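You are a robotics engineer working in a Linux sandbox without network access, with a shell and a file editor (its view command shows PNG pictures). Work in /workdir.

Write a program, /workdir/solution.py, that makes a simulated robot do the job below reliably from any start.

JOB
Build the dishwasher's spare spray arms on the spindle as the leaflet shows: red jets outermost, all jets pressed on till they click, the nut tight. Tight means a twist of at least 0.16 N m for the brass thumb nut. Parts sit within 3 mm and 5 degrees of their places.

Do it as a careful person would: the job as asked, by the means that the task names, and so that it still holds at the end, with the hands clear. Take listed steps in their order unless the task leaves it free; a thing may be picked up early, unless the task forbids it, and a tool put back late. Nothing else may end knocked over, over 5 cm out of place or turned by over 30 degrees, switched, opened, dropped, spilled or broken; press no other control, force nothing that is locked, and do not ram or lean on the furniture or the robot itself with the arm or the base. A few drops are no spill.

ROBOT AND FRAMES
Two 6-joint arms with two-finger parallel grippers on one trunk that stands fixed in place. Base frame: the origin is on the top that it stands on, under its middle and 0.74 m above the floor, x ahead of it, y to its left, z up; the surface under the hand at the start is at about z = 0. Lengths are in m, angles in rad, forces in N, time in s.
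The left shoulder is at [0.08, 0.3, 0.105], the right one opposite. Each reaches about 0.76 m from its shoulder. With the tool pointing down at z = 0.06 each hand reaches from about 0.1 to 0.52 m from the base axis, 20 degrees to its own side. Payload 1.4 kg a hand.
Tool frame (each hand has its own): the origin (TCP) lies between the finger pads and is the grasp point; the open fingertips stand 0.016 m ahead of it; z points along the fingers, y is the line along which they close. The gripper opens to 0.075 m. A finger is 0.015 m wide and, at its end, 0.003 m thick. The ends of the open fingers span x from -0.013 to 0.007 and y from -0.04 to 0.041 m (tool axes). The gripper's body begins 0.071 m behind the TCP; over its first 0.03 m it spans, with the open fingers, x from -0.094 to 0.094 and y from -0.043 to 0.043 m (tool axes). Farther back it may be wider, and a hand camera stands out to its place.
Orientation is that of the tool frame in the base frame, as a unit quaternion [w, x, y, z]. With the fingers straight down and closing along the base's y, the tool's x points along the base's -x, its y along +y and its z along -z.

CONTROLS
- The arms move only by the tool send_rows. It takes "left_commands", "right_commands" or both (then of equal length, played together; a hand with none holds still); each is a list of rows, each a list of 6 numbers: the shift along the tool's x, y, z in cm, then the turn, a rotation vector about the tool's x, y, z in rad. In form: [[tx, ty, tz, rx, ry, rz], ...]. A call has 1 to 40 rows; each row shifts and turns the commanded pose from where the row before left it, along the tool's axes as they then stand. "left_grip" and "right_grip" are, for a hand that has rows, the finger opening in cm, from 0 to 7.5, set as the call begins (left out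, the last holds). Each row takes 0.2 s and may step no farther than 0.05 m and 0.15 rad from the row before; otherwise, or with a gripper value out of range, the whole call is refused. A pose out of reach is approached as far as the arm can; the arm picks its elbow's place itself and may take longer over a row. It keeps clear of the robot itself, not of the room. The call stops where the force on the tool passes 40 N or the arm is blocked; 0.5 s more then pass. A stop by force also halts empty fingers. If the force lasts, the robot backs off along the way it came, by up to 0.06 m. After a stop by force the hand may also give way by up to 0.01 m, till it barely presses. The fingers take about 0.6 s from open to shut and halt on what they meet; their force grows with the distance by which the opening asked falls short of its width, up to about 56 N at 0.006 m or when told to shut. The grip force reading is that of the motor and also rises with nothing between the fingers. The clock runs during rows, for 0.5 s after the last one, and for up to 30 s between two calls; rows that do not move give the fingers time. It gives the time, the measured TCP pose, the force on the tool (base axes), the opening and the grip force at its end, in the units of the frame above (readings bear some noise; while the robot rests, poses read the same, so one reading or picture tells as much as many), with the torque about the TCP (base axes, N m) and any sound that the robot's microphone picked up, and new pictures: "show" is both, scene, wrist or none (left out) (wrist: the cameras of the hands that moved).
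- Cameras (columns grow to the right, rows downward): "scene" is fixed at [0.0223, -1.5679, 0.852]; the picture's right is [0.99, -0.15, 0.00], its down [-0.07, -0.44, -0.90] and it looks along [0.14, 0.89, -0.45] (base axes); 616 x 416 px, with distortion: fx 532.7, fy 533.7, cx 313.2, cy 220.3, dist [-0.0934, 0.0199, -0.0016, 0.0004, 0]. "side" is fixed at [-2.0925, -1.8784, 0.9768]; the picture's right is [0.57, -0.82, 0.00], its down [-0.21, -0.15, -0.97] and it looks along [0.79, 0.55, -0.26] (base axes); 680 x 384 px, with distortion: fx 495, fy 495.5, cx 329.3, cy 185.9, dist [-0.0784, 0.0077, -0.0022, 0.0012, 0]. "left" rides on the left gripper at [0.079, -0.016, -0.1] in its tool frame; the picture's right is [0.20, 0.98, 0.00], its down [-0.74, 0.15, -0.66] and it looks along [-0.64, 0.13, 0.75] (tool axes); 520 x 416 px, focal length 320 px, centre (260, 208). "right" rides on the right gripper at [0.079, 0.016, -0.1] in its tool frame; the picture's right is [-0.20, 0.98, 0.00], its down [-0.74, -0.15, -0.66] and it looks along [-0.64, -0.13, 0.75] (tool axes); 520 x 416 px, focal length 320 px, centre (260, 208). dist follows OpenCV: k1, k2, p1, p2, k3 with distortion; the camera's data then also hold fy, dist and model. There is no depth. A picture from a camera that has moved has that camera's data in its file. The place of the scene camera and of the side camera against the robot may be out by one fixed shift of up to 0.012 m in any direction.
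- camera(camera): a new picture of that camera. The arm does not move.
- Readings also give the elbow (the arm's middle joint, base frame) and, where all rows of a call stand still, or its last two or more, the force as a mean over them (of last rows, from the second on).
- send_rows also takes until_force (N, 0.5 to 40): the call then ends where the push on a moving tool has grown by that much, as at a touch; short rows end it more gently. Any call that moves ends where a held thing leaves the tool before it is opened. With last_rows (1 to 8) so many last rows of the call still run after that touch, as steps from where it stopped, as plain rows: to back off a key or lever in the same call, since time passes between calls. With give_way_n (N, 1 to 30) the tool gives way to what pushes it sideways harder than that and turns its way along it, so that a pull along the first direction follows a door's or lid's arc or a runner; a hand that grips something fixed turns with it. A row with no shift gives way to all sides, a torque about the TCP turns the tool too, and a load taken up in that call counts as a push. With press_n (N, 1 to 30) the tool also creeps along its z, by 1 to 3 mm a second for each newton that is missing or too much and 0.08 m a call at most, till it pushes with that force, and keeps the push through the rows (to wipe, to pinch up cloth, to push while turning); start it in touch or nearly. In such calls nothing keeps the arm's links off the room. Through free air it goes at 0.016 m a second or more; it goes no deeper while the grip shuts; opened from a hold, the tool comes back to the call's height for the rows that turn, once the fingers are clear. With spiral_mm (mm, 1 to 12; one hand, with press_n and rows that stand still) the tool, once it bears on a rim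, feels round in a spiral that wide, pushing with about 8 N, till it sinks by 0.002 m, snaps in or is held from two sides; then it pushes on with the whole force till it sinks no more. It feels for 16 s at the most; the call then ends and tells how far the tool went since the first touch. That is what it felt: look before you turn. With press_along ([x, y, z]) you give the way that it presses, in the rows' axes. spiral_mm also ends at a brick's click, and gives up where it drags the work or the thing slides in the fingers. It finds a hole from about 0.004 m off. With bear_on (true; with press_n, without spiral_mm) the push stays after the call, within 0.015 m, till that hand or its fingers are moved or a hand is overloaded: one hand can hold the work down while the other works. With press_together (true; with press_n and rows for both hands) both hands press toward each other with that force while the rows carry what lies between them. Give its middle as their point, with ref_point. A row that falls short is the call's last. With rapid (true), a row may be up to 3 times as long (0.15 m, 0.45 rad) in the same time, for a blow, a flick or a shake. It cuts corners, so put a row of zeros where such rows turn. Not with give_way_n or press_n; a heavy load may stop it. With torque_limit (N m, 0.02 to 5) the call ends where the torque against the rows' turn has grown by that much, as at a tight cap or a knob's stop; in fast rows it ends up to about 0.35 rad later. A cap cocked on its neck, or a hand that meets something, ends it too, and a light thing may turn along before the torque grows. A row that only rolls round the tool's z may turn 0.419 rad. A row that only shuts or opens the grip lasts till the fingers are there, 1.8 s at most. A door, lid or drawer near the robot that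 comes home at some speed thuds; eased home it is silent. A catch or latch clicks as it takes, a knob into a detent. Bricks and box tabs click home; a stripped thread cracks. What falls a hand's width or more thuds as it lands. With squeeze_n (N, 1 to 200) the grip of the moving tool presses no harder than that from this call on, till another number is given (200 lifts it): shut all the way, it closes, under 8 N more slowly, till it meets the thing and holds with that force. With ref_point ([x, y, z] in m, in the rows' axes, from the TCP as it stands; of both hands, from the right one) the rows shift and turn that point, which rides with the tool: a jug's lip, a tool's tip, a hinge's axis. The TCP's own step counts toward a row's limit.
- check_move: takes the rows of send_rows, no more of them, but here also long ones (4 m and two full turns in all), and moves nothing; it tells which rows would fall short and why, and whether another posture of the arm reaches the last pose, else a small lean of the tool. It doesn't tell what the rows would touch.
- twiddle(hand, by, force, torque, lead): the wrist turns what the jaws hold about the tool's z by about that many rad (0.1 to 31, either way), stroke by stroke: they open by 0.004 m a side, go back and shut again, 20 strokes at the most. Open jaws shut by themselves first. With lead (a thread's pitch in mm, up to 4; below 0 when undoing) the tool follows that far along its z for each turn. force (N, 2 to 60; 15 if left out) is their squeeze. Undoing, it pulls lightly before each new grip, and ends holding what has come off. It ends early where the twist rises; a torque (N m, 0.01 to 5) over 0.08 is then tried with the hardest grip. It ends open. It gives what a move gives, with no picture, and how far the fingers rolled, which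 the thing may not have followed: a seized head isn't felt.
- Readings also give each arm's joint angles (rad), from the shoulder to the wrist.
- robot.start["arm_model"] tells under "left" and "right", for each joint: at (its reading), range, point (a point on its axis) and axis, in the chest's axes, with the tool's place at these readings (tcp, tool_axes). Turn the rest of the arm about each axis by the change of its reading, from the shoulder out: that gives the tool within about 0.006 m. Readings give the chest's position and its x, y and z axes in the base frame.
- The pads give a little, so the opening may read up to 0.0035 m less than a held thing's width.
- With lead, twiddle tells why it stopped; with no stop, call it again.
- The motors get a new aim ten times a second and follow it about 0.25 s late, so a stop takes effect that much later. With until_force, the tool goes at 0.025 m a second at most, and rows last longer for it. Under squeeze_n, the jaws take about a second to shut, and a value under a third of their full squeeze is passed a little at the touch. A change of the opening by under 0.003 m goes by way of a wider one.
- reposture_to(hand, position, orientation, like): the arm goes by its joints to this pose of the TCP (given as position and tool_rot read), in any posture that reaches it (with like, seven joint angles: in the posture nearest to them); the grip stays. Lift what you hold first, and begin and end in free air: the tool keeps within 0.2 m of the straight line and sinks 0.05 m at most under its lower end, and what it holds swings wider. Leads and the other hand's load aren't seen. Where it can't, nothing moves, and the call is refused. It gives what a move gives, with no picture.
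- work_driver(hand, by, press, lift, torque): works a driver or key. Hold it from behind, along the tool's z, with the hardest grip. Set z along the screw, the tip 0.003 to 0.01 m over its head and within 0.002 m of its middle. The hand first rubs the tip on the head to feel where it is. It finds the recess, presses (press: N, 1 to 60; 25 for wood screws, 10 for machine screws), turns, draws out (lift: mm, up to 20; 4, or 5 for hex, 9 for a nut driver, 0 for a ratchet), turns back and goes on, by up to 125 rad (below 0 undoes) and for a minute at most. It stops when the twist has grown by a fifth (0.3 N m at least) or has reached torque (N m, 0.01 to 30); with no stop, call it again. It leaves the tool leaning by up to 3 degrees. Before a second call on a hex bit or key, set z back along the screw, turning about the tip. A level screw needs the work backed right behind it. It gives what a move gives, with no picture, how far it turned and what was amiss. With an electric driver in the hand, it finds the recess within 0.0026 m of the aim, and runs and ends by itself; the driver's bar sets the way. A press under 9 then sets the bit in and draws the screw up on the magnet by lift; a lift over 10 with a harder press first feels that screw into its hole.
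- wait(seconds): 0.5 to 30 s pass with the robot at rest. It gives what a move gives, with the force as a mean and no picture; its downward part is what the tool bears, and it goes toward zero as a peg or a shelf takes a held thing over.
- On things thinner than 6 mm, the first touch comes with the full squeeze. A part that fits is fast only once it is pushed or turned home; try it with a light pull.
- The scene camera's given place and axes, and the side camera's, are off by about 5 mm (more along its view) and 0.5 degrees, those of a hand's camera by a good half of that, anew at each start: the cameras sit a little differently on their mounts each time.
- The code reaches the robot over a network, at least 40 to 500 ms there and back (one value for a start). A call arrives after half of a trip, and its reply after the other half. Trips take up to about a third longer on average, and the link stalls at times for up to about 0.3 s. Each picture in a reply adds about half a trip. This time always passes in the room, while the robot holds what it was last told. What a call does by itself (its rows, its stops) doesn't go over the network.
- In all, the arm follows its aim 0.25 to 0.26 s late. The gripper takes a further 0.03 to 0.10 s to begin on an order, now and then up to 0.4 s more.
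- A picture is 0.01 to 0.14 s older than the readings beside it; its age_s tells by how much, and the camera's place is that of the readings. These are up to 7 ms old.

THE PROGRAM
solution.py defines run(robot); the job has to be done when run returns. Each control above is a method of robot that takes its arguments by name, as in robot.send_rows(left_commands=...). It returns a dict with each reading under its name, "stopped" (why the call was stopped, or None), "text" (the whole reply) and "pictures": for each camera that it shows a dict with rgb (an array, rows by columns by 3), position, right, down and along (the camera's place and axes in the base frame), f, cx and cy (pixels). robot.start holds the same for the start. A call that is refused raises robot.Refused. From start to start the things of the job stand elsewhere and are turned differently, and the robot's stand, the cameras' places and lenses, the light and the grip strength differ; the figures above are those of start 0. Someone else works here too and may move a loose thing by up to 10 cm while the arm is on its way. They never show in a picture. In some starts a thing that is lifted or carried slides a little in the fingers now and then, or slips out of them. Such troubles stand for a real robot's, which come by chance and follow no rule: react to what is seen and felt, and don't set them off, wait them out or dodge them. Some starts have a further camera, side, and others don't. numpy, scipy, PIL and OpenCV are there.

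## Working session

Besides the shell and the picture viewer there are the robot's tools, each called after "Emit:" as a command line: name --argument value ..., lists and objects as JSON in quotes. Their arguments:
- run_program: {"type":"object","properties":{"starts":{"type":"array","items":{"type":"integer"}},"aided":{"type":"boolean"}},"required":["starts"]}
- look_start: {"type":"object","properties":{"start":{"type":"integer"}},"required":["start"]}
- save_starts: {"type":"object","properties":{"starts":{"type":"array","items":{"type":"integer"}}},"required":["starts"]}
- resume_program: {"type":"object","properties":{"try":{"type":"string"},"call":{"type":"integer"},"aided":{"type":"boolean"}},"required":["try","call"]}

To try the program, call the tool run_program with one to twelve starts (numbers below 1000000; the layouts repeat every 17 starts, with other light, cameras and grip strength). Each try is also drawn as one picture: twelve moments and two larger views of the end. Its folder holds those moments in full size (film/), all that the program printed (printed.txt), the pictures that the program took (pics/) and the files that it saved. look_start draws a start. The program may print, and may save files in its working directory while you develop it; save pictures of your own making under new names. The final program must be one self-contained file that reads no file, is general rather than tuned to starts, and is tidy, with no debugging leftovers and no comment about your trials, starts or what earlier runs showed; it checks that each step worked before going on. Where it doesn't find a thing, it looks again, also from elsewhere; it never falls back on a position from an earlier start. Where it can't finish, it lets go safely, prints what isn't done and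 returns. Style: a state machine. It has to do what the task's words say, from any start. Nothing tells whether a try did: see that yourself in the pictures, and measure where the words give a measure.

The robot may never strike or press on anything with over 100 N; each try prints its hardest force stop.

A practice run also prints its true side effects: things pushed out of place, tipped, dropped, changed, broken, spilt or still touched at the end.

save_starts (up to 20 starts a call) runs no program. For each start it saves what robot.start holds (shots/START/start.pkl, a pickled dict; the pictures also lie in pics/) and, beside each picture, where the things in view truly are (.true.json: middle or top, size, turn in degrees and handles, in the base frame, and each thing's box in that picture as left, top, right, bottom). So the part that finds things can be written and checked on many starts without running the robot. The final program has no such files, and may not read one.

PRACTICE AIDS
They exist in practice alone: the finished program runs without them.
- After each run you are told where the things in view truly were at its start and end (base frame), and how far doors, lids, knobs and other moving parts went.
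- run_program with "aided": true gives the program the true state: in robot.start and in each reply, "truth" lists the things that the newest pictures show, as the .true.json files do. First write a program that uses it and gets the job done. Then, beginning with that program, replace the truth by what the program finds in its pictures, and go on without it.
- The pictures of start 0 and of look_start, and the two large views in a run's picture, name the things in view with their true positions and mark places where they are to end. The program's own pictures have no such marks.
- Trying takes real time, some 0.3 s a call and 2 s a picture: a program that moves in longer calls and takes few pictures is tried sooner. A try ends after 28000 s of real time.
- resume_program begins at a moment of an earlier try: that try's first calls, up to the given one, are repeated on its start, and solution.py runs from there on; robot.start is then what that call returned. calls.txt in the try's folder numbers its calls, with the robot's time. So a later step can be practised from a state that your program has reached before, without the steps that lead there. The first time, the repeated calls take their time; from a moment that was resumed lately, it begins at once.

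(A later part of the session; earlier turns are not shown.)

```bash
cd /workdir && cat dev/rec.py && cat dev/exp_tumble.py && cat dev/runs.py && cat dev/pic.py
```

```text
# ======================= DEV ONLY =======================
import pickle as _pk, time as _tm, functools as _ft, traceback as _tb
np.set_printoptions(precision=1,suppress=True,linewidth=200)
_NM={RING:'slide ring',WIDE:'wide wash arm',BUSH:'spacer bush',THIN:'thin rinse arm',NUT:'brass thumb nut',BLUE:'wash jet',RED:'drive jet',YELLOW:'rinse jet'}
_LOG=open('log.txt','w')
def _log(*a): _LOG.write(' '.join(map(str,a))+'\n'); _LOG.flush()
class Recorder:
    def __init__(s,r): s._r=r; s.start=r.start; s.Refused=r.Refused; s.log=[('start',{},s.strip(r.start))]; s.n=0; s.last=r.start; s.truth=[]; s.clock=0
    def strip(s,d): return {k:({c:{a:b for a,b in p.items() if a!='rgb'} for c,p in v.items()} if k=='pictures' else v) for k,v in d.items() if k!='text' or d.get('stopped') or d.get('heard')}
    def __getattr__(s,name):
        def call(**kw):
            s.n+=1
            try: d=getattr(s._r,name)(**kw)
            except s.Refused as e: s.log.append((name,None,str(e))); raise
            s.log.append((name,{k:(len(v) if k.endswith('commands') else v) for k,v in kw.items()},s.strip(d))); s.last=d; s.clock=d.get('clock',s.clock)
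            if d.get('pictures'): s.truth=d.get('truth',[])
            if d.get('heard') or d.get('stopped'): _log('      #%d'%s.n,'HEARD',d.get('heard'),'STOP',d.get('stopped'))
            return d
        return call
    def dump(s): _pk.dump(s.log,open('calls.pkl','wb'))
def _near(rob,kind,centre):
    c=[t for t in rob.truth if t['name']==_NM[kind.fallen or kind]]
    if not c: return ''
    t=min(c,key=lambda t:np.linalg.norm(t['centre']-centre)); return 'true-believed %s tilt %s yaw %s'%(1000*(np.array(t['centre'])-centre),t['tilt'],t['yaw'])
def _wrap(cls,name,after):
    f=getattr(cls,name)
    @_ft.wraps(f)
    def g(self,*a,**k):
        r=f(self,*a,**k); after(self,r,*a,**k); return r
    setattr(cls,name,g)
def _state(name):
    f=getattr(Job,name)
    @_ft.wraps(f)
    def g(self):
        _log('#%d t=%.0f cpu=%.0f'%(self.robot.n,self.robot.clock,_tm.process_time()),name.upper()); 
        if name=='choose' and self.hold is None:
            rb=self.robot; self.robot=None
            for h in self.hands: h.robot=None
            try: _pk.dump(_plain(self),open('job_%03d.pkl'%rb.n,'wb'))
            finally:
                self.robot=rb
                for h in self.hands: h.robot=rb
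        r=f(self); p=self.plan
        if name=='choose' and r==self.fetch: _log('   plan',p.thing.kind.name,p.hand.side,'cost %.1f tilt %.2f open %.0f'%(p.cost,p.hold.tilt,p.opening*1e3),'at',p.thing.top*1e3,'yaw %.0f'%np.degrees(p.pick_yaw),'->',p.goal.foot*1e3,'aside'*p.goal.aside)
        if name=='choose' and r==self.turn_arm: _log('   turn',self.turning[0].name,'%.1f'%np.degrees(self.turning[1]))
        if name=='fetch': _log('   ',_near(self.robot,p.thing.kind,p.thing.top-p.thing.kind.height/2*UP))
        return r
    setattr(Job,name,g)
import io as _io
_KINDS={k.name:k for k in PARTS+(SPINDLE,*ON_SIDE.values(),*UPTURNED.values())}
class _P(_pk.Pickler):
    def persistent_id(s,o):
        if isinstance(o,Kind): return ('kind',o.name)
        if isinstance(o,type) and o.__name__ in globals() and globals()[o.__name__] is o and o.__module__==Job.__module__: return ('class',o.__name__)
    def reducer_override(s,o):
        if type(o).__module__==Job.__module__ and not isinstance(o,(type,Kind)) and hasattr(o,'__dict__') and not callable(o):
            import copyreg; return copyreg._reconstructor,(type(o),object,None),dict(o.__dict__)
        return NotImplemented
class _U(_pk.Unpickler):
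    def persistent_load(s,p): return _KINDS[p[1]] if p[0]=='kind' else globals()[p[1]]
def _plain(job):
    j=copy(job); j.window={h:replace(w,rgb=None,tones=None,clear=np.packbits(w.clear>.5)) for h,w in job.window.items()}; b=_io.BytesIO(); _P(b).dump(j); return b.getvalue()
def _restore(path):
    j=_U(_io.BytesIO(_pk.load(open(path,'rb')))).load()
    for w in j.window.values(): w.clear=np.unpackbits(w.clear).reshape(416,520).astype(np.float32)
    return j
for _n in [n for n in 'survey search choose fetch grasp carry find_spot put_down thread check_stack press turn_arm start_nut unblock reach_nut tighten inspect recover give_up upend tumble nudge'.split() if hasattr(Job,n)]: _state(_n)
_wrap(Hand,'settle',lambda h,r,p,*a,**k:_log('      settle #%d z %.0f miss'%(h.robot.n,p[2]*1e3),r*1e3,'sag',(h.sag*1e3).round()))
def _mh(j,r,shot,loose):
    p,R=j.hand.pose(shot.joints); h=j.hold; _log('      held #%d'%j.robot.n,'shift',None if r is None else r@R*1e3,'foot',h.foot*1e3,'w %.1f'%(j.hand.opening*1e3),_near(j.robot,h.kind,p+R@(h.foot+h.kind.height/2*h.axes[:,2])))
_wrap(Job,'measure_hold',_mh)
def _lk(j,shot,*a):
    b=j.bench; sp=[s for s in b.spindle.sightings if s.joints is shot.joints]
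    _log('      look #%d'%j.robot.n,'spindle',[(1e3*(s.at_height(b.spindle.top[2]+s.lift)-b.spindle.top)[:2],round(s.quality,2)) for s in sp],'arms',[(a.name[:4],round(float(np.degrees(b.yaws[a])),1),[(t['yaw'],t['tilt']) for t in j.robot.truth if t['name']==a.name]) for a in b.arms_seen],'new',[(t.kind.name,t.top*1e3) for t in b.things if len(t.sightings)==1 and t.seen_in(shot.joints)])
_wrap(Job,'look',_lk)
_wrap(Job,'regrip_nut',lambda j,r:_log('      regrip #%d z %.1f'%(j.robot.n,j.nut[2]*1e3),r*1e3,'twist before',j.robot.log[-2][2].get(j.hand.side+'_wrist_torque'),'w',j.robot.log[-2][2].get(j.hand.side+'_width')))
_wrap(Job,'held_foot',lambda j,r:j.hold.kind is NUT and _log('      nutfoot #%d'%j.robot.n,(r-j.plan.goal.foot)*1e3))
_LINKS={}; _GL=[]
_wrap(Hand,'shot',lambda h,r:_LINKS.__setitem__(h.robot.n,r.joints))
_g=Hand.glide
def _glide(h,path,calming=0,opening=None):
    before=h.joints; _g(h,path,calming,opening); _GL.append((h.robot.n,h.side,len(path),calming,before,h.aim,h.sag,h.joints,h.opening))
Hand.glide=_glide
def _sg(j,r,shot):
    g=j.plan.goal; o=''
    if g.nipple:
        a,d=g.nipple; T=[t for t in j.robot.truth if t['name']==a.name]; m=j.bench.nipple(a,d)-NIPPLE*UP
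        if T: o='true-goal %s'%(1e3*(min((np.array(T[0]['centre'][:2]+[r[2]*0+a.seat+a.height-NIPPLE])+s*d*level(np.radians(T[0]['yaw'])) for s in(1,-1)),key=lambda p:np.linalg.norm(p-r))-r))
    else: m=j.bench.axis(j.hold.kind.seat)
    _log('      goal shift',(r-m)*1e3,o)
_wrap(Job,'sight_goal',_sg)
_print=print
def print(*a): _log('!!!',*a); _print(*a)
RESUME=None
def run(robot):
    robot=Recorder(robot)
    try:
        if RESUME:
            job=_restore(RESUME); job.robot=robot; robot.n=int(RESUME.split('_')[-1][:-4])
            for h in job.hands: h.robot=robot
            job.survey=job.choose
        else: job=Job(robot)
        job.run(); _print('clock',robot.clock,'cpu %.0f'%_tm.process_time(),'calls',robot.n)
    except Exception: _log(_tb.format_exc()); raise
    finally: robot.dump(); _pk.dump(_LINKS,open('links.pkl','wb')); _pk.dump(_GL,open('glides.pkl','wb'))

_UP2={k:Kind("upturned "+k.name,k.radius,k.height,0.0,grip=0.002,fallen=k) for k in (BUSH,RING)}
_KINDS.update({k.name:k for k in _UP2.values()})
class Exp(Job):
    def true(s,kind,near):
        c=[t for t in s.robot.truth if t['name']==_NM[kind] and np.linalg.norm(t['centre'][:2]-near[:2])<.06]
        return min(c,key=lambda t:np.linalg.norm(t['centre'][:2]-near[:2])) if c else None
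    def choose(s):
        B=s.bench
        if not s.todo: s.park(); return None
        k,n=s.todo[0]; up=UPTURNED.get(k) or _UP2[k]
        if s.at is None:
            L=B.loose(k)
            if not L: s.todo.pop(0); return s.choose
            t=min(L,key=lambda t:np.linalg.norm(t.top-[.25,0,0])); B.strike_off(t); th=Thing(up,t.top.copy())
        else:
            T=s.true(k,s.at)
            for i in range(2):
                if T: s.at=np.array(T['centre'])
                s.tries['looking',s.step]=(s.tries['looking',s.step]+1)%50
                pts=circle(s.at+np.array([[.06,.05,0],[-.03,-.07,0]][i]),.05,count=8)[0]; s.look_at(np.vstack([pts,[s.at]*6]),np.ones(14)); T=s.true(k,s.at) or T
                _log('VIEW #%d'%s.robot.n,k.name,'believed yaw %.0f'%np.degrees(s.yaw),T)
            _print(k.name,'believed yaw %.0f'%np.degrees(s.yaw),T)
            if T is None or n==0: s.todo.pop(0); s.at=None; return s.choose
            kind=ON_SIDE[k] if 45<T['tilt']<135 else up; th=Thing(kind,np.array(T['centre'][:2]+[T['foot_top_z'][0]+kind.height]),s.yaw)
            for o in B.things:
                if o.overlaps(th) and o is not B.spindle: o.misses=np.inf
        s.plan=plan_upending(B,th)
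        if s.plan is None: _print('no plan'); s.todo.pop(0); s.at=None; return s.choose
        p=s.plan; _log('   plan',th.kind.name,p.hand.side,p.cost,p.hold.tilt,p.release.tilt,p.goal.foot*1e3); s.todo[0]=k,n-1; s.at=p.goal.foot; s.yaw=p.place_yaw; s.tries['carrying',s.step]=0
        s.use(p.hand); s.travel(p.hold.tool_pose(th.foot+HOVER*UP,p.pick_yaw),opening=p.opening); s.look(); _log('HOVER #%d'%s.robot.n,k.name,'believed yaw %.0f'%np.degrees(th.yaw),s.true(k,th.top))
        return s.grasp
def run(robot):
    robot=Recorder(robot)
    try:
        j=Exp(robot); j.at=None; j.todo=[(BLUE,4),(YELLOW,4),(NUT,4),(BUSH,2),(RED,3),(RING,2)]; j.run()
    except Exception: _log(_tb.format_exc()); raise
    finally: robot.dump(); _pk.dump(_LINKS,open('links.pkl','wb')); _pk.dump(_GL,open('glides.pkl','wb'))
"""helpers to read a dev run: shots with truth, saved jobs"""
import sys; sys.path.insert(0,'dev')
from data import *
import json,io,re
KN={'slide ring':S.RING,'wide wash arm':S.WIDE,'spacer bush':S.BUSH,'thin rinse arm':S.THIN,'brass thumb nut':S.NUT,'wash jet':S.BLUE,'drive jet':S.RED,'rinse jet':S.YELLOW}
_K={k.name:k for k in S.PARTS+(S.SPINDLE,*S.ON_SIDE.values(),*S.UPTURNED.values())}
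class U(pickle.Unpickler):
    def persistent_load(s,p): return _K[p[1]] if p[0]=='kind' else getattr(S,p[1])
def job_at(f,n=None):
    L=sorted(glob.glob(f+'/job_*.pkl')); p=L[-1] if n is None else max([x for x in L if int(x[-7:-4])<=n],default=L[0])
    j=U(io.BytesIO(pickle.load(open(p,'rb')))).load()
    for w in j.window.values(): w.clear=np.unpackbits(w.clear).reshape(416,520).astype(np.float32)
    return j
def states(f):
    return [(int(m[1]),m[2]) for m in (re.match(r'#(\d+) t=\d+ cpu=\d+ (\w+)',l) for l in open(f+'/log.txt')) if m]
def pictures(f,hands):
    """yields call number, state, shot, truth, path"""
    log=pickle.load(open(f+'/calls.pkl','rb')); st=states(f); H={h.side:h for h in hands}
    P=sorted((p for p in glob.glob(f+'/pics/*.png') if '/000_' not in p),key=lambda p:int(os.path.basename(p).split('_')[0])); i=0
    links=pickle.load(open(f+'/links.pkl','rb')) if os.path.exists(f+'/links.pkl') else {}
    W={}
    for n,(name,kw,d) in enumerate(log):
        if isinstance(d,dict): W.update({k:v for k,v in d.items() if k.endswith('_width')})
        if n==0 or not isinstance(d,dict): continue
        for side,pic in (d.get('pictures') or {}).items():
            p=P[i]; i+=1; assert side in p,(p,n)
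            h=H[side]; ax=h.picture_axes(pic)@h.mount[1].T; seed=np.array(d[side+'_joint angles'])[h.chain.used] if side+'_joint angles' in d else h.joints
            q=h.chain.inverse(pic['position']-ax@h.mount[0],ax,seed)[0]; h.joints=q
            s=S.Shot(h,cv2.imread(p)[...,::-1].copy(),links.get(n,q+h.bending(q)),W[side+'_width'],pic['f'],np.array([259.5,207.5])).locate(); s.q=q
            yield n,([x for k,x in st if k<n] or [''])[-1],s,d.get('truth',[]),p
"""python3 dev/pic.py run cols scale call...  -> /tmp/m.png ; the pictures of these call numbers"""
import sys,glob,os,pickle,cv2,numpy as np
def paths(f):
    log=pickle.load(open(f+'/calls.pkl','rb')); P=sorted((p for p in glob.glob(f+'/pics/*.png') if '/000_' not in p),key=lambda p:int(os.path.basename(p).split('_')[0])); N=[n for n,(a,b,d) in enumerate(log) if n and isinstance(d,dict) for _ in (d.get('pictures') or {})]
    return dict(zip(N,P))
if __name__=='__main__':
    f,cols,sc=sys.argv[1],int(sys.argv[2]),float(sys.argv[3]); P=paths(f); ims=[]
    crop=os.environ.get('CROP')
    for n in map(int,sys.argv[4:]):
        im=cv2.imread(P[n])
        if crop: x0,y0,x1,y1=map(int,crop.split(',')); im=im[y0:y1,x0:x1]
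        im=cv2.resize(im,None,fx=sc,fy=sc,interpolation=cv2.INTER_CUBIC if sc>1 else cv2.INTER_AREA); cv2.putText(im,str(n),(3,14),0,.5,(0,255,255),1); ims.append(im)
    while len(ims)%cols: ims.append(0*ims[0])
    cv2.imwrite('/tmp/m.png',np.vstack([np.hstack(ims[i:i+cols]) for i in range(0,len(ims),cols)]))
```

```bash
cd /workdir && ls runs | tail -30; for s in 33 55 59 51; do echo == $s; grep -E "^(VIEW|HOVER)|VIEW #|HOVER #" runs/034_start$s/log.txt | cut -c1-220 | head -40; done
```

```text
029_start38
029_start39
029_start40
029_start44
029_start47
029_start48
029_start49
029_start50
029_start63
030_start40
031_start40
032_start33
032_start44
032_start48
033_start32
033_start33
033_start40
033_start51
033_start52
033_start53
033_start54
033_start55
033_start56
033_start58
033_start59
033_start63
034_start33
034_start51
034_start55
034_start59
== 33
HOVER #85 blue wash jet believed yaw 0 {'name': 'wash jet', 'centre': [0.278, 0.103, 0.011], 'size': [0.018, 0.018, 0.015], 'yaw': 6.0, 'tilt': 0, 'foot_top_z': [0.003, 0.018]}
VIEW #103 blue wash jet believed yaw 210 {'name': 'wash jet', 'centre': [0.274, 0.1, 0.011], 'size': [0.018, 0.018, 0.015], 'yaw': 97.0, 'tilt': 180, 'foot_top_z': [0.003, 0.018]}
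VIEW #106 blue wash jet believed yaw 210 {'name': 'wash jet', 'centre': [0.274, 0.1, 0.011], 'size': [0.018, 0.018, 0.015], 'yaw': 97.0, 'tilt': 180, 'foot_top_z': [0.003, 0.018]}
HOVER #112 blue wash jet believed yaw 210 {'name': 'wash jet', 'centre': [0.274, 0.1, 0.011], 'size': [0.018, 0.018, 0.015], 'yaw': 97.0, 'tilt': 180, 'foot_top_z': [0.003, 0.018]}
VIEW #130 blue wash jet believed yaw 210 {'name': 'wash jet', 'centre': [0.262, 0.093, 0.012], 'size': [0.018, 0.018, 0.015], 'yaw': 119.0, 'tilt': 90, 'foot_top_z': [0.001, 0.023]}
VIEW #133 blue wash jet believed yaw 210 {'name': 'wash jet', 'centre': [0.262, 0.093, 0.012], 'size': [0.018, 0.018, 0.015], 'yaw': 119.0, 'tilt': 90, 'foot_top_z': [0.001, 0.023]}
HOVER #137 blue wash jet believed yaw 210 {'name': 'wash jet', 'centre': [0.262, 0.093, 0.012], 'size': [0.018, 0.018, 0.015], 'yaw': 119.0, 'tilt': 90, 'foot_top_z': [0.001, 0.023]}
VIEW #153 blue wash jet believed yaw 90 {'name': 'wash jet', 'centre': [0.264, -0.158, 0.011], 'size': [0.018, 0.018, 0.015], 'yaw': 27.0, 'tilt': 0, 'foot_top_z': [0.003, 0.018]}
VIEW #158 blue wash jet believed yaw 90 {'name': 'wash jet', 'centre': [0.264, -0.158, 0.011], 'size': [0.018, 0.018, 0.015], 'yaw': 27.0, 'tilt': 0, 'foot_top_z': [0.003, 0.018]}
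HOVER #162 blue wash jet believed yaw 90 {'name': 'wash jet', 'centre': [0.264, -0.158, 0.011], 'size': [0.018, 0.018, 0.015], 'yaw': 27.0, 'tilt': 0, 'foot_top_z': [0.003, 0.018]}
VIEW #181 blue wash jet believed yaw 210 {'name': 'wash jet', 'centre': [0.272, 0.099, 0.011], 'size': [0.018, 0.018, 0.015], 'yaw': -154.0, 'tilt': 180, 'foot_top_z': [0.003, 0.018]}
VIEW #184 blue wash jet believed yaw 210 {'name': 'wash jet', 'centre': [0.272, 0.099, 0.011], 'size': [0.018, 0.018, 0.015], 'yaw': -154.0, 'tilt': 180, 'foot_top_z': [0.003, 0.018]}
HOVER #190 yellow rinse jet believed yaw 0 {'name': 'rinse jet', 'centre': [0.328, -0.032, 0.011], 'size': [0.014, 0.014, 0.015], 'yaw': 2.0, 'tilt': 0, 'foot_top_z': [0.003, 0.018]}
VIEW #205 yellow rinse jet believed yaw 180 {'name': 'rinse jet', 'centre': [0.234, 0.138, 0.01], 'size': [0.014, 0.014, 0.015], 'yaw': 97.0, 'tilt': 90, 'foot_top_z': [0.0, 0.019]}
VIEW #210 yellow rinse jet believed yaw 180 {'name': 'rinse jet', 'centre': [0.234, 0.138, 0.01], 'size': [0.014, 0.014, 0.015], 'yaw': 97.0, 'tilt': 90, 'foot_top_z': [0.0, 0.019]}
HOVER #216 yellow rinse jet believed yaw 180 {'name': 'rinse jet', 'centre': [0.234, 0.138, 0.01], 'size': [0.014, 0.014, 0.015], 'yaw': 97.0, 'tilt': 90, 'foot_top_z': [0.0, 0.019]}
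VIEW #234 yellow rinse jet believed yaw 180 {'name': 'rinse jet', 'centre': [0.237, 0.143, 0.011], 'size': [0.014, 0.014, 0.015], 'yaw': 38.0, 'tilt': 180, 'foot_top_z': [0.003, 0.018]}
VIEW #237 yellow rinse jet believed yaw 180 {'name': 'rinse jet', 'centre': [0.237, 0.143, 0.011], 'size': [0.014, 0.014, 0.015], 'yaw': 38.0, 'tilt': 180, 'foot_top_z': [0.003, 0.018]}
HOVER #243 yellow rinse jet believed yaw 180 {'name': 'rinse jet', 'centre': [0.237, 0.143, 0.011], 'size': [0.014, 0.014, 0.015], 'yaw': 38.0, 'tilt': 180, 'foot_top_z': [0.003, 0.018]}
VIEW #260 yellow rinse jet believed yaw 180 {'name': 'rinse jet', 'centre': [0.234, 0.142, 0.01], 'size': [0.014, 0.014, 0.015], 'yaw': 90.0, 'tilt': 90, 'foot_top_z': [0.0, 0.019]}
VIEW #263 yellow rinse jet believed yaw 180 {'name': 'rinse jet', 'centre': [0.234, 0.142, 0.01], 'size': [0.014, 0.014, 0.015], 'yaw': 90.0, 'tilt': 90, 'foot_top_z': [0.0, 0.019]}
HOVER #269 yellow rinse jet believed yaw 180 {'name': 'rinse jet', 'centre': [0.234, 0.142, 0.01], 'size': [0.014, 0.014, 0.015], 'yaw': 90.0, 'tilt': 90, 'foot_top_z': [0.0, 0.019]}
VIEW #287 yellow rinse jet believed yaw 180 {'name': 'rinse jet', 'centre': [0.236, 0.142, 0.011], 'size': [0.014, 0.014, 0.015], 'yaw': 135.0, 'tilt': 0, 'foot_top_z': [0.003, 0.018]}
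VIEW #290 yellow rinse jet believed yaw 180 {'name': 'rinse jet', 'centre': [0.236, 0.142, 0.011], 'size': [0.014, 0.014, 0.015], 'yaw': 135.0, 'tilt': 0, 'foot_top_z': [0.003, 0.018]}
HOVER #294 brass thumb nut believed yaw 0 {'name': 'brass thumb nut', 'centre': [0.284, -0.035, 0.011], 'size': [0.032, 0.032, 0.015], 'yaw': 156.0, 'tilt': 0, 'foot_top_z': [0.003, 0.018]}
VIEW #311 brass thumb nut believed yaw 315 {'name': 'brass thumb nut', 'centre': [0.263, -0.032, 0.019], 'size': [0.032, 0.032, 0.015], 'yaw': -136.0, 'tilt': 90, 'foot_top_z': [-0.003, 0.041]}
VIEW #314 brass thumb nut believed yaw 315 {'name': 'brass thumb nut', 'centre': [0.263, -0.032, 0.019], 'size': [0.032, 0.032, 0.015], 'yaw': -136.0, 'tilt': 90, 'foot_top_z': [-0.003, 0.041]}
HOVER #320 brass thumb nut believed yaw 315 {'name': 'brass thumb nut', 'centre': [0.263, -0.032, 0.019], 'size': [0.032, 0.032, 0.015], 'yaw': -136.0, 'tilt': 90, 'foot_top_z': [-0.003, 0.041]}
VIEW #338 brass thumb nut believed yaw 105 {'name': 'brass thumb nut', 'centre': [0.267, -0.238, 0.011], 'size': [0.032, 0.032, 0.015], 'yaw': 45.0, 'tilt': 180, 'foot_top_z': [0.003, 0.018]}
VIEW #341 brass thumb nut believed yaw 105 {'name': 'brass thumb nut', 'centre': [0.267, -0.238, 0.011], 'size': [0.032, 0.032, 0.015], 'yaw': 45.0, 'tilt': 180, 'foot_top_z': [0.003, 0.018]}
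HOVER #345 brass thumb nut believed yaw 105 {'name': 'brass thumb nut', 'centre': [0.267, -0.238, 0.011], 'size': [0.032, 0.032, 0.015], 'yaw': 45.0, 'tilt': 180, 'foot_top_z': [0.003, 0.018]}
VIEW #361 brass thumb nut believed yaw 315 {'name': 'brass thumb nut', 'centre': [0.264, -0.029, 0.019], 'size': [0.032, 0.032, 0.015], 'yaw': 45.0, 'tilt': 90, 'foot_top_z': [-0.001, 0.039]}
VIEW #364 brass thumb nut believed yaw 315 {'name': 'brass thumb nut', 'centre': [0.264, -0.029, 0.019], 'size': [0.032, 0.032, 0.015], 'yaw': 45.0, 'tilt': 90, 'foot_top_z': [-0.001, 0.039]}
HOVER #368 brass thumb nut believed yaw 315 {'name': 'brass thumb nut', 'centre': [0.264, -0.029, 0.019], 'size': [0.032, 0.032, 0.015], 'yaw': 45.0, 'tilt': 90, 'foot_top_z': [-0.001, 0.039]}
VIEW #384 brass thumb nut believed yaw 105 {'name': 'brass thumb nut', 'centre': [0.266, -0.234, 0.011], 'size': [0.032, 0.032, 0.015], 'yaw': 118.0, 'tilt': 0, 'foot_top_z': [0.003, 0.018]}
VIEW #389 brass thumb nut believed yaw 105 {'name': 'brass thumb nut', 'centre': [0.266, -0.234, 0.011], 'size': [0.032, 0.032, 0.015], 'yaw': 118.0, 'tilt': 0, 'foot_top_z': [0.003, 0.018]}
HOVER #395 spacer bush believed yaw 0 {'name': 'spacer bush', 'centre': [0.337, -0.216, 0.011], 'size': [0.026, 0.026, 0.016], 'yaw': -140.0, 'tilt': 0, 'foot_top_z': [0.003, 0.019]}
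VIEW #411 spacer bush believed yaw 315 {'name': 'spacer bush', 'centre': [0.258, -0.036, 0.016], 'size': [0.026, 0.026, 0.016], 'yaw': -135.0, 'tilt': 90, 'foot_top_z': [-0.002, 0.034]}
VIEW #415 spacer bush believed yaw 315 {'name': 'spacer bush', 'centre': [0.258, -0.036, 0.016], 'size': [0.026, 0.026, 0.016], 'yaw': -135.0, 'tilt': 90, 'foot_top_z': [-0.002, 0.034]}
HOVER #422 spacer bush believed yaw 315 {'name': 'spacer bush', 'centre': [0.258, -0.036, 0.016], 'size': [0.026, 0.026, 0.016], 'yaw': -135.0, 'tilt': 90, 'foot_top_z': [-0.002, 0.034]}
== 55
HOVER #85 blue wash jet believed yaw 0 {'name': 'wash jet', 'centre': [0.304, 0.03, 0.011], 'size': [0.018, 0.018, 0.015], 'yaw': 176.0, 'tilt': 0, 'foot_top_z': [0.003, 0.018]}
VIEW #101 blue wash jet believed yaw 315 {'name': 'wash jet', 'centre': [0.239, -0.002, 0.012], 'size': [0.018, 0.018, 0.015], 'yaw': -133.0, 'tilt': 90, 'foot_top_z': [0.0, 0.024]}
VIEW #104 blue wash jet believed yaw 315 {'name': 'wash jet', 'centre': [0.239, -0.002, 0.012], 'size': [0.018, 0.018, 0.015], 'yaw': -133.0, 'tilt': 90, 'foot_top_z': [0.0, 0.024]}
HOVER #108 blue wash jet believed yaw 315 {'name': 'wash jet', 'centre': [0.239, -0.002, 0.012], 'size': [0.018, 0.018, 0.015], 'yaw': -133.0, 'tilt': 90, 'foot_top_z': [0.0, 0.024]}
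VIEW #128 blue wash jet believed yaw 315 {'name': 'wash jet', 'centre': [0.235, -0.104, 0.011], 'size': [0.018, 0.018, 0.015], 'yaw': 177.0, 'tilt': 180, 'foot_top_z': [0.003, 0.018]}
VIEW #133 blue wash jet believed yaw 315 {'name': 'wash jet', 'centre': [0.235, -0.104, 0.011], 'size': [0.018, 0.018, 0.015], 'yaw': 177.0, 'tilt': 180, 'foot_top_z': [0.003, 0.018]}
HOVER #139 blue wash jet believed yaw 315 {'name': 'wash jet', 'centre': [0.235, -0.104, 0.011], 'size': [0.018, 0.018, 0.015], 'yaw': 177.0, 'tilt': 180, 'foot_top_z': [0.003, 0.018]}
VIEW #155 blue wash jet believed yaw 315 {'name': 'wash jet', 'centre': [0.238, -0.007, 0.012], 'size': [0.018, 0.018, 0.015], 'yaw': -135.0, 'tilt': 90, 'foot_top_z': [0.001, 0.023]}
VIEW #158 blue wash jet believed yaw 315 {'name': 'wash jet', 'centre': [0.238, -0.007, 0.012], 'size': [0.018, 0.018, 0.015], 'yaw': -135.0, 'tilt': 90, 'foot_top_z': [0.001, 0.023]}
HOVER #162 blue wash jet believed yaw 315 {'name': 'wash jet', 'centre': [0.238, -0.007, 0.012], 'size': [0.018, 0.018, 0.015], 'yaw': -135.0, 'tilt': 90, 'foot_top_z': [0.001, 0.023]}
VIEW #178 blue wash jet believed yaw 315 {'name': 'wash jet', 'centre': [0.235, -0.106, 0.011], 'size': [0.018, 0.018, 0.015], 'yaw': 150.0, 'tilt': 0, 'foot_top_z': [0.003, 0.018]}
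VIEW #181 blue wash jet believed yaw 315 {'name': 'wash jet', 'centre': [0.235, -0.106, 0.011], 'size': [0.018, 0.018, 0.015], 'yaw': 150.0, 'tilt': 0, 'foot_top_z': [0.003, 0.018]}
HOVER #185 yellow rinse jet believed yaw 0 {'name': 'rinse jet', 'centre': [0.38, -0.075, 0.011], 'size': [0.014, 0.014, 0.015], 'yaw': 167.0, 'tilt': 0, 'foot_top_z': [0.003, 0.018]}
VIEW #199 yellow rinse jet believed yaw 120 {'name': 'rinse jet', 'centre': [0.233, -0.283, 0.01], 'size': [0.014, 0.014, 0.015], 'yaw': -146.0, 'tilt': 90, 'foot_top_z': [0.002, 0.017]}
VIEW #202 yellow rinse jet believed yaw 120 {'name': 'rinse jet', 'centre': [0.233, -0.283, 0.01], 'size': [0.014, 0.014, 0.015], 'yaw': -146.0, 'tilt': 90, 'foot_top_z': [0.002, 0.017]}
HOVER #206 yellow rinse jet believed yaw 120 {'name': 'rinse jet', 'centre': [0.233, -0.283, 0.01], 'size': [0.014, 0.014, 0.015], 'yaw': -146.0, 'tilt': 90, 'foot_top_z': [0.002, 0.017]}
VIEW #224 yellow rinse jet believed yaw 120 {'name': 'rinse jet', 'centre': [0.235, -0.28, 0.011], 'size': [0.014, 0.014, 0.015], 'yaw': -80.0, 'tilt': 180, 'foot_top_z': [0.003, 0.018]}
VIEW #230 yellow rinse jet believed yaw 120 {'name': 'rinse jet', 'centre': [0.235, -0.28, 0.011], 'size': [0.014, 0.014, 0.015], 'yaw': -80.0, 'tilt': 180, 'foot_top_z': [0.003, 0.018]}
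HOVER #234 yellow rinse jet believed yaw 120 {'name': 'rinse jet', 'centre': [0.235, -0.28, 0.011], 'size': [0.014, 0.014, 0.015], 'yaw': -80.0, 'tilt': 180, 'foot_top_z': [0.003, 0.018]}
VIEW #254 yellow rinse jet believed yaw 120 {'name': 'rinse jet', 'centre': [0.239, -0.282, 0.01], 'size': [0.014, 0.014, 0.015], 'yaw': -149.0, 'tilt': 90, 'foot_top_z': [0.0, 0.019]}
VIEW #260 yellow rinse jet believed yaw 120 {'name': 'rinse jet', 'centre': [0.239, -0.282, 0.01], 'size': [0.014, 0.014, 0.015], 'yaw': -149.0, 'tilt': 90, 'foot_top_z': [0.0, 0.019]}
HOVER #264 yellow rinse jet believed yaw 120 {'name': 'rinse jet', 'centre': [0.239, -0.282, 0.01], 'size': [0.014, 0.014, 0.015], 'yaw': -149.0, 'tilt': 90, 'foot_top_z': [0.0, 0.019]}
VIEW #283 yellow rinse jet believed yaw 120 {'name': 'rinse jet', 'centre': [0.237, -0.282, 0.011], 'size': [0.014, 0.014, 0.015], 'yaw': -94.0, 'tilt': 0, 'foot_top_z': [0.003, 0.018]}
VIEW #287 yellow rinse jet believed yaw 120 {'name': 'rinse jet', 'centre': [0.237, -0.282, 0.011], 'size': [0.014, 0.014, 0.015], 'yaw': -94.0, 'tilt': 0, 'foot_top_z': [0.003, 0.018]}
HOVER #291 brass thumb nut believed yaw 0 {'name': 'brass thumb nut', 'centre': [0.424, -0.134, 0.011], 'size': [0.032, 0.032, 0.015], 'yaw': -92.0, 'tilt': 0, 'foot_top_z': [0.003, 0.018]}
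VIEW #310 brass thumb nut believed yaw 120 {'name': 'brass thumb nut', 'centre': [0.416, -0.183, 0.019], 'size': [0.032, 0.032, 0.015], 'yaw': 30.0, 'tilt': 90, 'foot_top_z': [0.002, 0.036]}
VIEW #315 brass thumb nut believed yaw 120 {'name': 'brass thumb nut', 'centre': [0.416, -0.183, 0.019], 'size': [0.032, 0.032, 0.015], 'yaw': 30.0, 'tilt': 90, 'foot_top_z': [0.002, 0.036]}
HOVER #319 brass thumb nut believed yaw 120 {'name': 'brass thumb nut', 'centre': [0.416, -0.183, 0.019], 'size': [0.032, 0.032, 0.015], 'yaw': 30.0, 'tilt': 90, 'foot_top_z': [0.002, 0.036]}
VIEW #339 brass thumb nut believed yaw 105 {'name': 'brass thumb nut', 'centre': [0.415, -0.183, 0.011], 'size': [0.032, 0.032, 0.015], 'yaw': -70.0, 'tilt': 180, 'foot_top_z': [0.003, 0.018]}
VIEW #344 brass thumb nut believed yaw 105 {'name': 'brass thumb nut', 'centre': [0.415, -0.183, 0.011], 'size': [0.032, 0.032, 0.015], 'yaw': -70.0, 'tilt': 180, 'foot_top_z': [0.003, 0.018]}
HOVER #348 brass thumb nut believed yaw 105 {'name': 'brass thumb nut', 'centre': [0.415, -0.183, 0.011], 'size': [0.032, 0.032, 0.015], 'yaw': -70.0, 'tilt': 180, 'foot_top_z': [0.003, 0.018]}
VIEW #362 brass thumb nut believed yaw 120 {'name': 'brass thumb nut', 'centre': [0.412, -0.182, 0.019], 'size': [0.032, 0.032, 0.015], 'yaw': -150.0, 'tilt': 90, 'foot_top_z': [-0.004, 0.042]}
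VIEW #365 brass thumb nut believed yaw 120 {'name': 'brass thumb nut', 'centre': [0.412, -0.182, 0.019], 'size': [0.032, 0.032, 0.015], 'yaw': -150.0, 'tilt': 90, 'foot_top_z': [-0.004, 0.042]}
HOVER #370 brass thumb nut believed yaw 120 {'name': 'brass thumb nut', 'centre': [0.412, -0.182, 0.019], 'size': [0.032, 0.032, 0.015], 'yaw': -150.0, 'tilt': 90, 'foot_top_z': [-0.004, 0.042]}
VIEW #385 brass thumb nut believed yaw 0 {'name': 'brass thumb nut', 'centre': [0.308, -0.132, 0.011], 'size': [0.032, 0.032, 0.015], 'yaw': 132.0, 'tilt': 0, 'foot_top_z': [0.003, 0.018]}
VIEW #388 brass thumb nut believed yaw 0 {'name': 'brass thumb nut', 'centre': [0.308, -0.132, 0.011], 'size': [0.032, 0.032, 0.015], 'yaw': 132.0, 'tilt': 0, 'foot_top_z': [0.003, 0.018]}
HOVER #392 spacer bush believed yaw 0 {'name': 'spacer bush', 'centre': [0.281, -0.046, 0.011], 'size': [0.026, 0.026, 0.016], 'yaw': -75.0, 'tilt': 0, 'foot_top_z': [0.003, 0.019]}
VIEW #407 spacer bush believed yaw 105 {'name': 'spacer bush', 'centre': [0.415, -0.183, 0.016], 'size': [0.026, 0.026, 0.016], 'yaw': -165.0, 'tilt': 90, 'foot_top_z': [-0.002, 0.034]}
VIEW #410 spacer bush believed yaw 105 {'name': 'spacer bush', 'centre': [0.415, -0.183, 0.016], 'size': [0.026, 0.026, 0.016], 'yaw': -165.0, 'tilt': 90, 'foot_top_z': [-0.002, 0.034]}
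HOVER #414 spacer bush believed yaw 105 {'name': 'spacer bush', 'centre': [0.415, -0.183, 0.016], 'size': [0.026, 0.026, 0.016], 'yaw': -165.0, 'tilt': 90, 'foot_top_z': [-0.002, 0.034]}
== 59
HOVER #87 blue wash jet believed yaw 0 {'name': 'wash jet', 'centre': [0.301, -0.153, 0.011], 'size': [0.018, 0.018, 0.015], 'yaw': -157.0, 'tilt': 0, 'foot_top_z': [0.003, 0.018]}
VIEW #106 blue wash jet believed yaw 210 {'name': 'wash jet', 'centre': [0.276, 0.051, 0.011], 'size': [0.018, 0.018, 0.015], 'yaw': 37.0, 'tilt': 180, 'foot_top_z': [0.003, 0.018]}
VIEW #109 blue wash jet believed yaw 210 {'name': 'wash jet', 'centre': [0.276, 0.051, 0.011], 'size': [0.018, 0.018, 0.015], 'yaw': 37.0, 'tilt': 180, 'foot_top_z': [0.003, 0.018]}
HOVER #116 blue wash jet believed yaw 210 {'name': 'wash jet', 'centre': [0.276, 0.051, 0.011], 'size': [0.018, 0.018, 0.015], 'yaw': 37.0, 'tilt': 180, 'foot_top_z': [0.003, 0.018]}
VIEW #135 blue wash jet believed yaw 210 {'name': 'wash jet', 'centre': [0.264, 0.043, 0.012], 'size': [0.018, 0.018, 0.015], 'yaw': 120.0, 'tilt': 90, 'foot_top_z': [0.001, 0.023]}
VIEW #138 blue wash jet believed yaw 210 {'name': 'wash jet', 'centre': [0.264, 0.043, 0.012], 'size': [0.018, 0.018, 0.015], 'yaw': 120.0, 'tilt': 90, 'foot_top_z': [0.001, 0.023]}
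HOVER #142 blue wash jet believed yaw 210 {'name': 'wash jet', 'centre': [0.264, 0.043, 0.012], 'size': [0.018, 0.018, 0.015], 'yaw': 120.0, 'tilt': 90, 'foot_top_z': [0.001, 0.023]}
VIEW #159 blue wash jet believed yaw 135 {'name': 'wash jet', 'centre': [0.241, 0.145, 0.011], 'size': [0.018, 0.018, 0.015], 'yaw': 31.0, 'tilt': 0, 'foot_top_z': [0.003, 0.018]}
VIEW #162 blue wash jet believed yaw 135 {'name': 'wash jet', 'centre': [0.241, 0.145, 0.011], 'size': [0.018, 0.018, 0.015], 'yaw': 31.0, 'tilt': 0, 'foot_top_z': [0.003, 0.018]}
HOVER #170 blue wash jet believed yaw 135 {'name': 'wash jet', 'centre': [0.241, 0.145, 0.011], 'size': [0.018, 0.018, 0.015], 'yaw': 31.0, 'tilt': 0, 'foot_top_z': [0.003, 0.018]}
VIEW #187 blue wash jet believed yaw 210 {'name': 'wash jet', 'centre': [0.264, 0.045, 0.012], 'size': [0.018, 0.018, 0.015], 'yaw': 117.0, 'tilt': 90, 'foot_top_z': [-0.001, 0.025]}
VIEW #192 blue wash jet believed yaw 210 {'name': 'wash jet', 'centre': [0.264, 0.045, 0.012], 'size': [0.018, 0.018, 0.015], 'yaw': 117.0, 'tilt': 90, 'foot_top_z': [-0.001, 0.025]}
HOVER #199 yellow rinse jet believed yaw 0 {'name': 'rinse jet', 'centre': [0.457, -0.044, 0.011], 'size': [0.014, 0.014, 0.015], 'yaw': 67.0, 'tilt': 0, 'foot_top_z': [0.003, 0.018]}
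VIEW #221 yellow rinse jet believed yaw 210 {'name': 'rinse jet', 'centre': [0.262, 0.044, 0.027], 'size': [0.014, 0.014, 0.015], 'yaw': 121.0, 'tilt': 90, 'foot_top_z': [0.019, 0.035]}
VIEW #227 yellow rinse jet believed yaw 210 {'name': 'rinse jet', 'centre': [0.262, 0.044, 0.027], 'size': [0.014, 0.014, 0.015], 'yaw': 121.0, 'tilt': 90, 'foot_top_z': [0.019, 0.035]}
HOVER #233 yellow rinse jet believed yaw 210 {'name': 'rinse jet', 'centre': [0.262, 0.044, 0.027], 'size': [0.014, 0.014, 0.015], 'yaw': 121.0, 'tilt': 90, 'foot_top_z': [0.019, 0.035]}
VIEW #251 yellow rinse jet believed yaw 135 {'name': 'rinse jet', 'centre': [0.241, 0.144, 0.011], 'size': [0.014, 0.014, 0.015], 'yaw': 60.0, 'tilt': 180, 'foot_top_z': [0.003, 0.018]}
VIEW #254 yellow rinse jet believed yaw 135 {'name': 'rinse jet', 'centre': [0.241, 0.144, 0.011], 'size': [0.014, 0.014, 0.015], 'yaw': 60.0, 'tilt': 180, 'foot_top_z': [0.003, 0.018]}
HOVER #261 yellow rinse jet believed yaw 135 {'name': 'rinse jet', 'centre': [0.241, 0.144, 0.011], 'size': [0.014, 0.014, 0.015], 'yaw': 60.0, 'tilt': 180, 'foot_top_z': [0.003, 0.018]}
VIEW #279 yellow rinse jet believed yaw 210 {'name': 'rinse jet', 'centre': [0.259, 0.041, 0.027], 'size': [0.014, 0.014, 0.015], 'yaw': 122.0, 'tilt': 90, 'foot_top_z': [0.019, 0.035]}
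VIEW #285 yellow rinse jet believed yaw 210 {'name': 'rinse jet', 'centre': [0.259, 0.041, 0.027], 'size': [0.014, 0.014, 0.015], 'yaw': 122.0, 'tilt': 90, 'foot_top_z': [0.019, 0.035]}
HOVER #292 yellow rinse jet believed yaw 210 {'name': 'rinse jet', 'centre': [0.259, 0.041, 0.027], 'size': [0.014, 0.014, 0.015], 'yaw': 122.0, 'tilt': 90, 'foot_top_z': [0.019, 0.035]}
VIEW #314 yellow rinse jet believed yaw 345 {'name': 'rinse jet', 'centre': [0.342, 0.095, 0.011], 'size': [0.014, 0.014, 0.015], 'yaw': -92.0, 'tilt': 0, 'foot_top_z': [0.003, 0.018]}
VIEW #319 yellow rinse jet believed yaw 345 {'name': 'rinse jet', 'centre': [0.342, 0.095, 0.011], 'size': [0.014, 0.014, 0.015], 'yaw': -92.0, 'tilt': 0, 'foot_top_z': [0.003, 0.018]}
HOVER #323 brass thumb nut believed yaw 0 {'name': 'brass thumb nut', 'centre': [0.401, -0.336, 0.011], 'size': [0.032, 0.032, 0.015], 'yaw': -117.0, 'tilt': 0, 'foot_top_z': [0.003, 0.018]}
VIEW #347 brass thumb nut believed yaw 120 {'name': 'brass thumb nut', 'centre': [0.26, 0.066, 0.011], 'size': [0.032, 0.032, 0.015], 'yaw': -168.0, 'tilt': 0, 'foot_top_z': [0.003, 0.018]}
VIEW #352 brass thumb nut believed yaw 120 {'name': 'brass thumb nut', 'centre': [0.26, 0.066, 0.011], 'size': [0.032, 0.032, 0.015], 'yaw': -168.0, 'tilt': 0, 'foot_top_z': [0.003, 0.018]}
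HOVER #360 brass thumb nut believed yaw 120 {'name': 'brass thumb nut', 'centre': [0.26, 0.066, 0.011], 'size': [0.032, 0.032, 0.015], 'yaw': -168.0, 'tilt': 0, 'foot_top_z': [0.003, 0.018]}
VIEW #378 brass thumb nut believed yaw 210 {'name': 'brass thumb nut', 'centre': [0.235, 0.123, 0.019], 'size': [0.032, 0.032, 0.015], 'yaw': -60.0, 'tilt': 90, 'foot_top_z': [-0.004, 0.042]}
VIEW #383 brass thumb nut believed yaw 210 {'name': 'brass thumb nut', 'centre': [0.235, 0.123, 0.019], 'size': [0.032, 0.032, 0.015], 'yaw': -60.0, 'tilt': 90, 'foot_top_z': [-0.004, 0.042]}
HOVER #387 brass thumb nut believed yaw 210 {'name': 'brass thumb nut', 'centre': [0.235, 0.123, 0.019], 'size': [0.032, 0.032, 0.015], 'yaw': -60.0, 'tilt': 90, 'foot_top_z': [-0.004, 0.042]}
VIEW #406 brass thumb nut believed yaw 105 {'name': 'brass thumb nut', 'centre': [0.316, 0.017, 0.011], 'size': [0.032, 0.032, 0.015], 'yaw': 150.0, 'tilt': 180, 'foot_top_z': [0.003, 0.018]}
VIEW #412 brass thumb nut believed yaw 105 {'name': 'brass thumb nut', 'centre': [0.316, 0.017, 0.011], 'size': [0.032, 0.032, 0.015], 'yaw': 150.0, 'tilt': 180, 'foot_top_z': [0.003, 0.018]}
HOVER #416 brass thumb nut believed yaw 105 {'name': 'brass thumb nut', 'centre': [0.316, 0.017, 0.011], 'size': [0.032, 0.032, 0.015], 'yaw': 150.0, 'tilt': 180, 'foot_top_z': [0.003, 0.018]}
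VIEW #433 brass thumb nut believed yaw 210 {'name': 'brass thumb nut', 'centre': [0.236, 0.119, 0.019], 'size': [0.032, 0.032, 0.015], 'yaw': -60.0, 'tilt': 90, 'foot_top_z': [-0.003, 0.041]}
VIEW #436 brass thumb nut believed yaw 210 {'name': 'brass thumb nut', 'centre': [0.236, 0.119, 0.019], 'size': [0.032, 0.032, 0.015], 'yaw': -60.0, 'tilt': 90, 'foot_top_z': [-0.003, 0.041]}
HOVER #441 spacer bush believed yaw 0 {'name': 'spacer bush', 'centre': [0.359, -0.258, 0.011], 'size': [0.026, 0.026, 0.016], 'yaw': -64.0, 'tilt': 0, 'foot_top_z': [0.003, 0.019]}
VIEW #463 spacer bush believed yaw 210 None
VIEW #467 spacer bush believed yaw 210 None
HOVER #475 red drive jet believed yaw 0 {'name': 'drive jet', 'centre': [0.382, -0.008, 0.011], 'size': [0.018, 0.018, 0.015], 'yaw': -132.0, 'tilt': 0, 'foot_top_z': [0.003, 0.018]}
== 51
HOVER #85 blue wash jet believed yaw 0 {'name': 'wash jet', 'centre': [0.406, 0.092, 0.011], 'size': [0.018, 0.018, 0.015], 'yaw': -116.0, 'tilt': 0, 'foot_top_z': [0.003, 0.018]}
VIEW #100 blue wash jet believed yaw 180 {'name': 'wash jet', 'centre': [0.212, 0.122, 0.012], 'size': [0.018, 0.018, 0.015], 'yaw': -90.0, 'tilt': 90, 'foot_top_z': [0.001, 0.024]}
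VIEW #106 blue wash jet believed yaw 180 {'name': 'wash jet', 'centre': [0.212, 0.122, 0.012], 'size': [0.018, 0.018, 0.015], 'yaw': -90.0, 'tilt': 90, 'foot_top_z': [0.001, 0.024]}
HOVER #113 blue wash jet believed yaw 180 {'name': 'wash jet', 'centre': [0.212, 0.122, 0.012], 'size': [0.018, 0.018, 0.015], 'yaw': -90.0, 'tilt': 90, 'foot_top_z': [0.001, 0.024]}
VIEW #131 blue wash jet believed yaw 210 {'name': 'wash jet', 'centre': [0.266, 0.072, 0.011], 'size': [0.018, 0.018, 0.015], 'yaw': -52.0, 'tilt': 180, 'foot_top_z': [0.003, 0.018]}
VIEW #135 blue wash jet believed yaw 210 {'name': 'wash jet', 'centre': [0.266, 0.072, 0.011], 'size': [0.018, 0.018, 0.015], 'yaw': -52.0, 'tilt': 180, 'foot_top_z': [0.003, 0.018]}
HOVER #141 blue wash jet believed yaw 210 {'name': 'wash jet', 'centre': [0.266, 0.072, 0.011], 'size': [0.018, 0.018, 0.015], 'yaw': -52.0, 'tilt': 180, 'foot_top_z': [0.003, 0.018]}
VIEW #156 blue wash jet believed yaw 180 {'name': 'wash jet', 'centre': [0.213, 0.12, 0.012], 'size': [0.018, 0.018, 0.015], 'yaw': 90.0, 'tilt': 90, 'foot_top_z': [0.001, 0.023]}
VIEW #159 blue wash jet believed yaw 180 {'name': 'wash jet', 'centre': [0.213, 0.12, 0.012], 'size': [0.018, 0.018, 0.015], 'yaw': 90.0, 'tilt': 90, 'foot_top_z': [0.001, 0.023]}
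HOVER #163 blue wash jet believed yaw 180 {'name': 'wash jet', 'centre': [0.213, 0.12, 0.012], 'size': [0.018, 0.018, 0.015], 'yaw': 90.0, 'tilt': 90, 'foot_top_z': [0.001, 0.023]}
VIEW #180 blue wash jet believed yaw 195 {'name': 'wash jet', 'centre': [0.215, 0.071, 0.011], 'size': [0.018, 0.018, 0.015], 'yaw': 180.0, 'tilt': 0, 'foot_top_z': [0.003, 0.018]}
VIEW #183 blue wash jet believed yaw 195 {'name': 'wash jet', 'centre': [0.215, 0.071, 0.011], 'size': [0.018, 0.018, 0.015], 'yaw': 180.0, 'tilt': 0, 'foot_top_z': [0.003, 0.018]}
HOVER #189 yellow rinse jet believed yaw 0 {'name': 'rinse jet', 'centre': [0.431, -0.079, 0.011], 'size': [0.014, 0.014, 0.015], 'yaw': 98.0, 'tilt': 0, 'foot_top_z': [0.003, 0.018]}
VIEW #207 yellow rinse jet believed yaw 165 {'name': 'rinse jet', 'centre': [0.188, 0.143, 0.01], 'size': [0.014, 0.014, 0.015], 'yaw': -105.0, 'tilt': 90, 'foot_top_z': [0.001, 0.019]}
VIEW #210 yellow rinse jet believed yaw 165 {'name': 'rinse jet', 'centre': [0.188, 0.143, 0.01], 'size': [0.014, 0.014, 0.015], 'yaw': -105.0, 'tilt': 90, 'foot_top_z': [0.001, 0.019]}
HOVER #214 yellow rinse jet believed yaw 165 {'name': 'rinse jet', 'centre': [0.188, 0.143, 0.01], 'size': [0.014, 0.014, 0.015], 'yaw': -105.0, 'tilt': 90, 'foot_top_z': [0.001, 0.019]}
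VIEW #232 yellow rinse jet believed yaw 225 None
VIEW #235 yellow rinse jet believed yaw 225 None
HOVER #242 brass thumb nut believed yaw 0 None
VIEW #260 brass thumb nut believed yaw 195 None
VIEW #263 brass thumb nut believed yaw 195 None
HOVER #269 spacer bush believed yaw 0 None
VIEW #285 spacer bush believed yaw 105 None
VIEW #288 spacer bush believed yaw 105 None
HOVER #294 red drive jet believed yaw 0 None
VIEW #312 red drive jet believed yaw 165 None
VIEW #317 red drive jet believed yaw 165 None
HOVER #323 slide ring believed yaw 0 None
VIEW #338 slide ring believed yaw 165 None
VIEW #344 slide ring believed yaw 165 None
```

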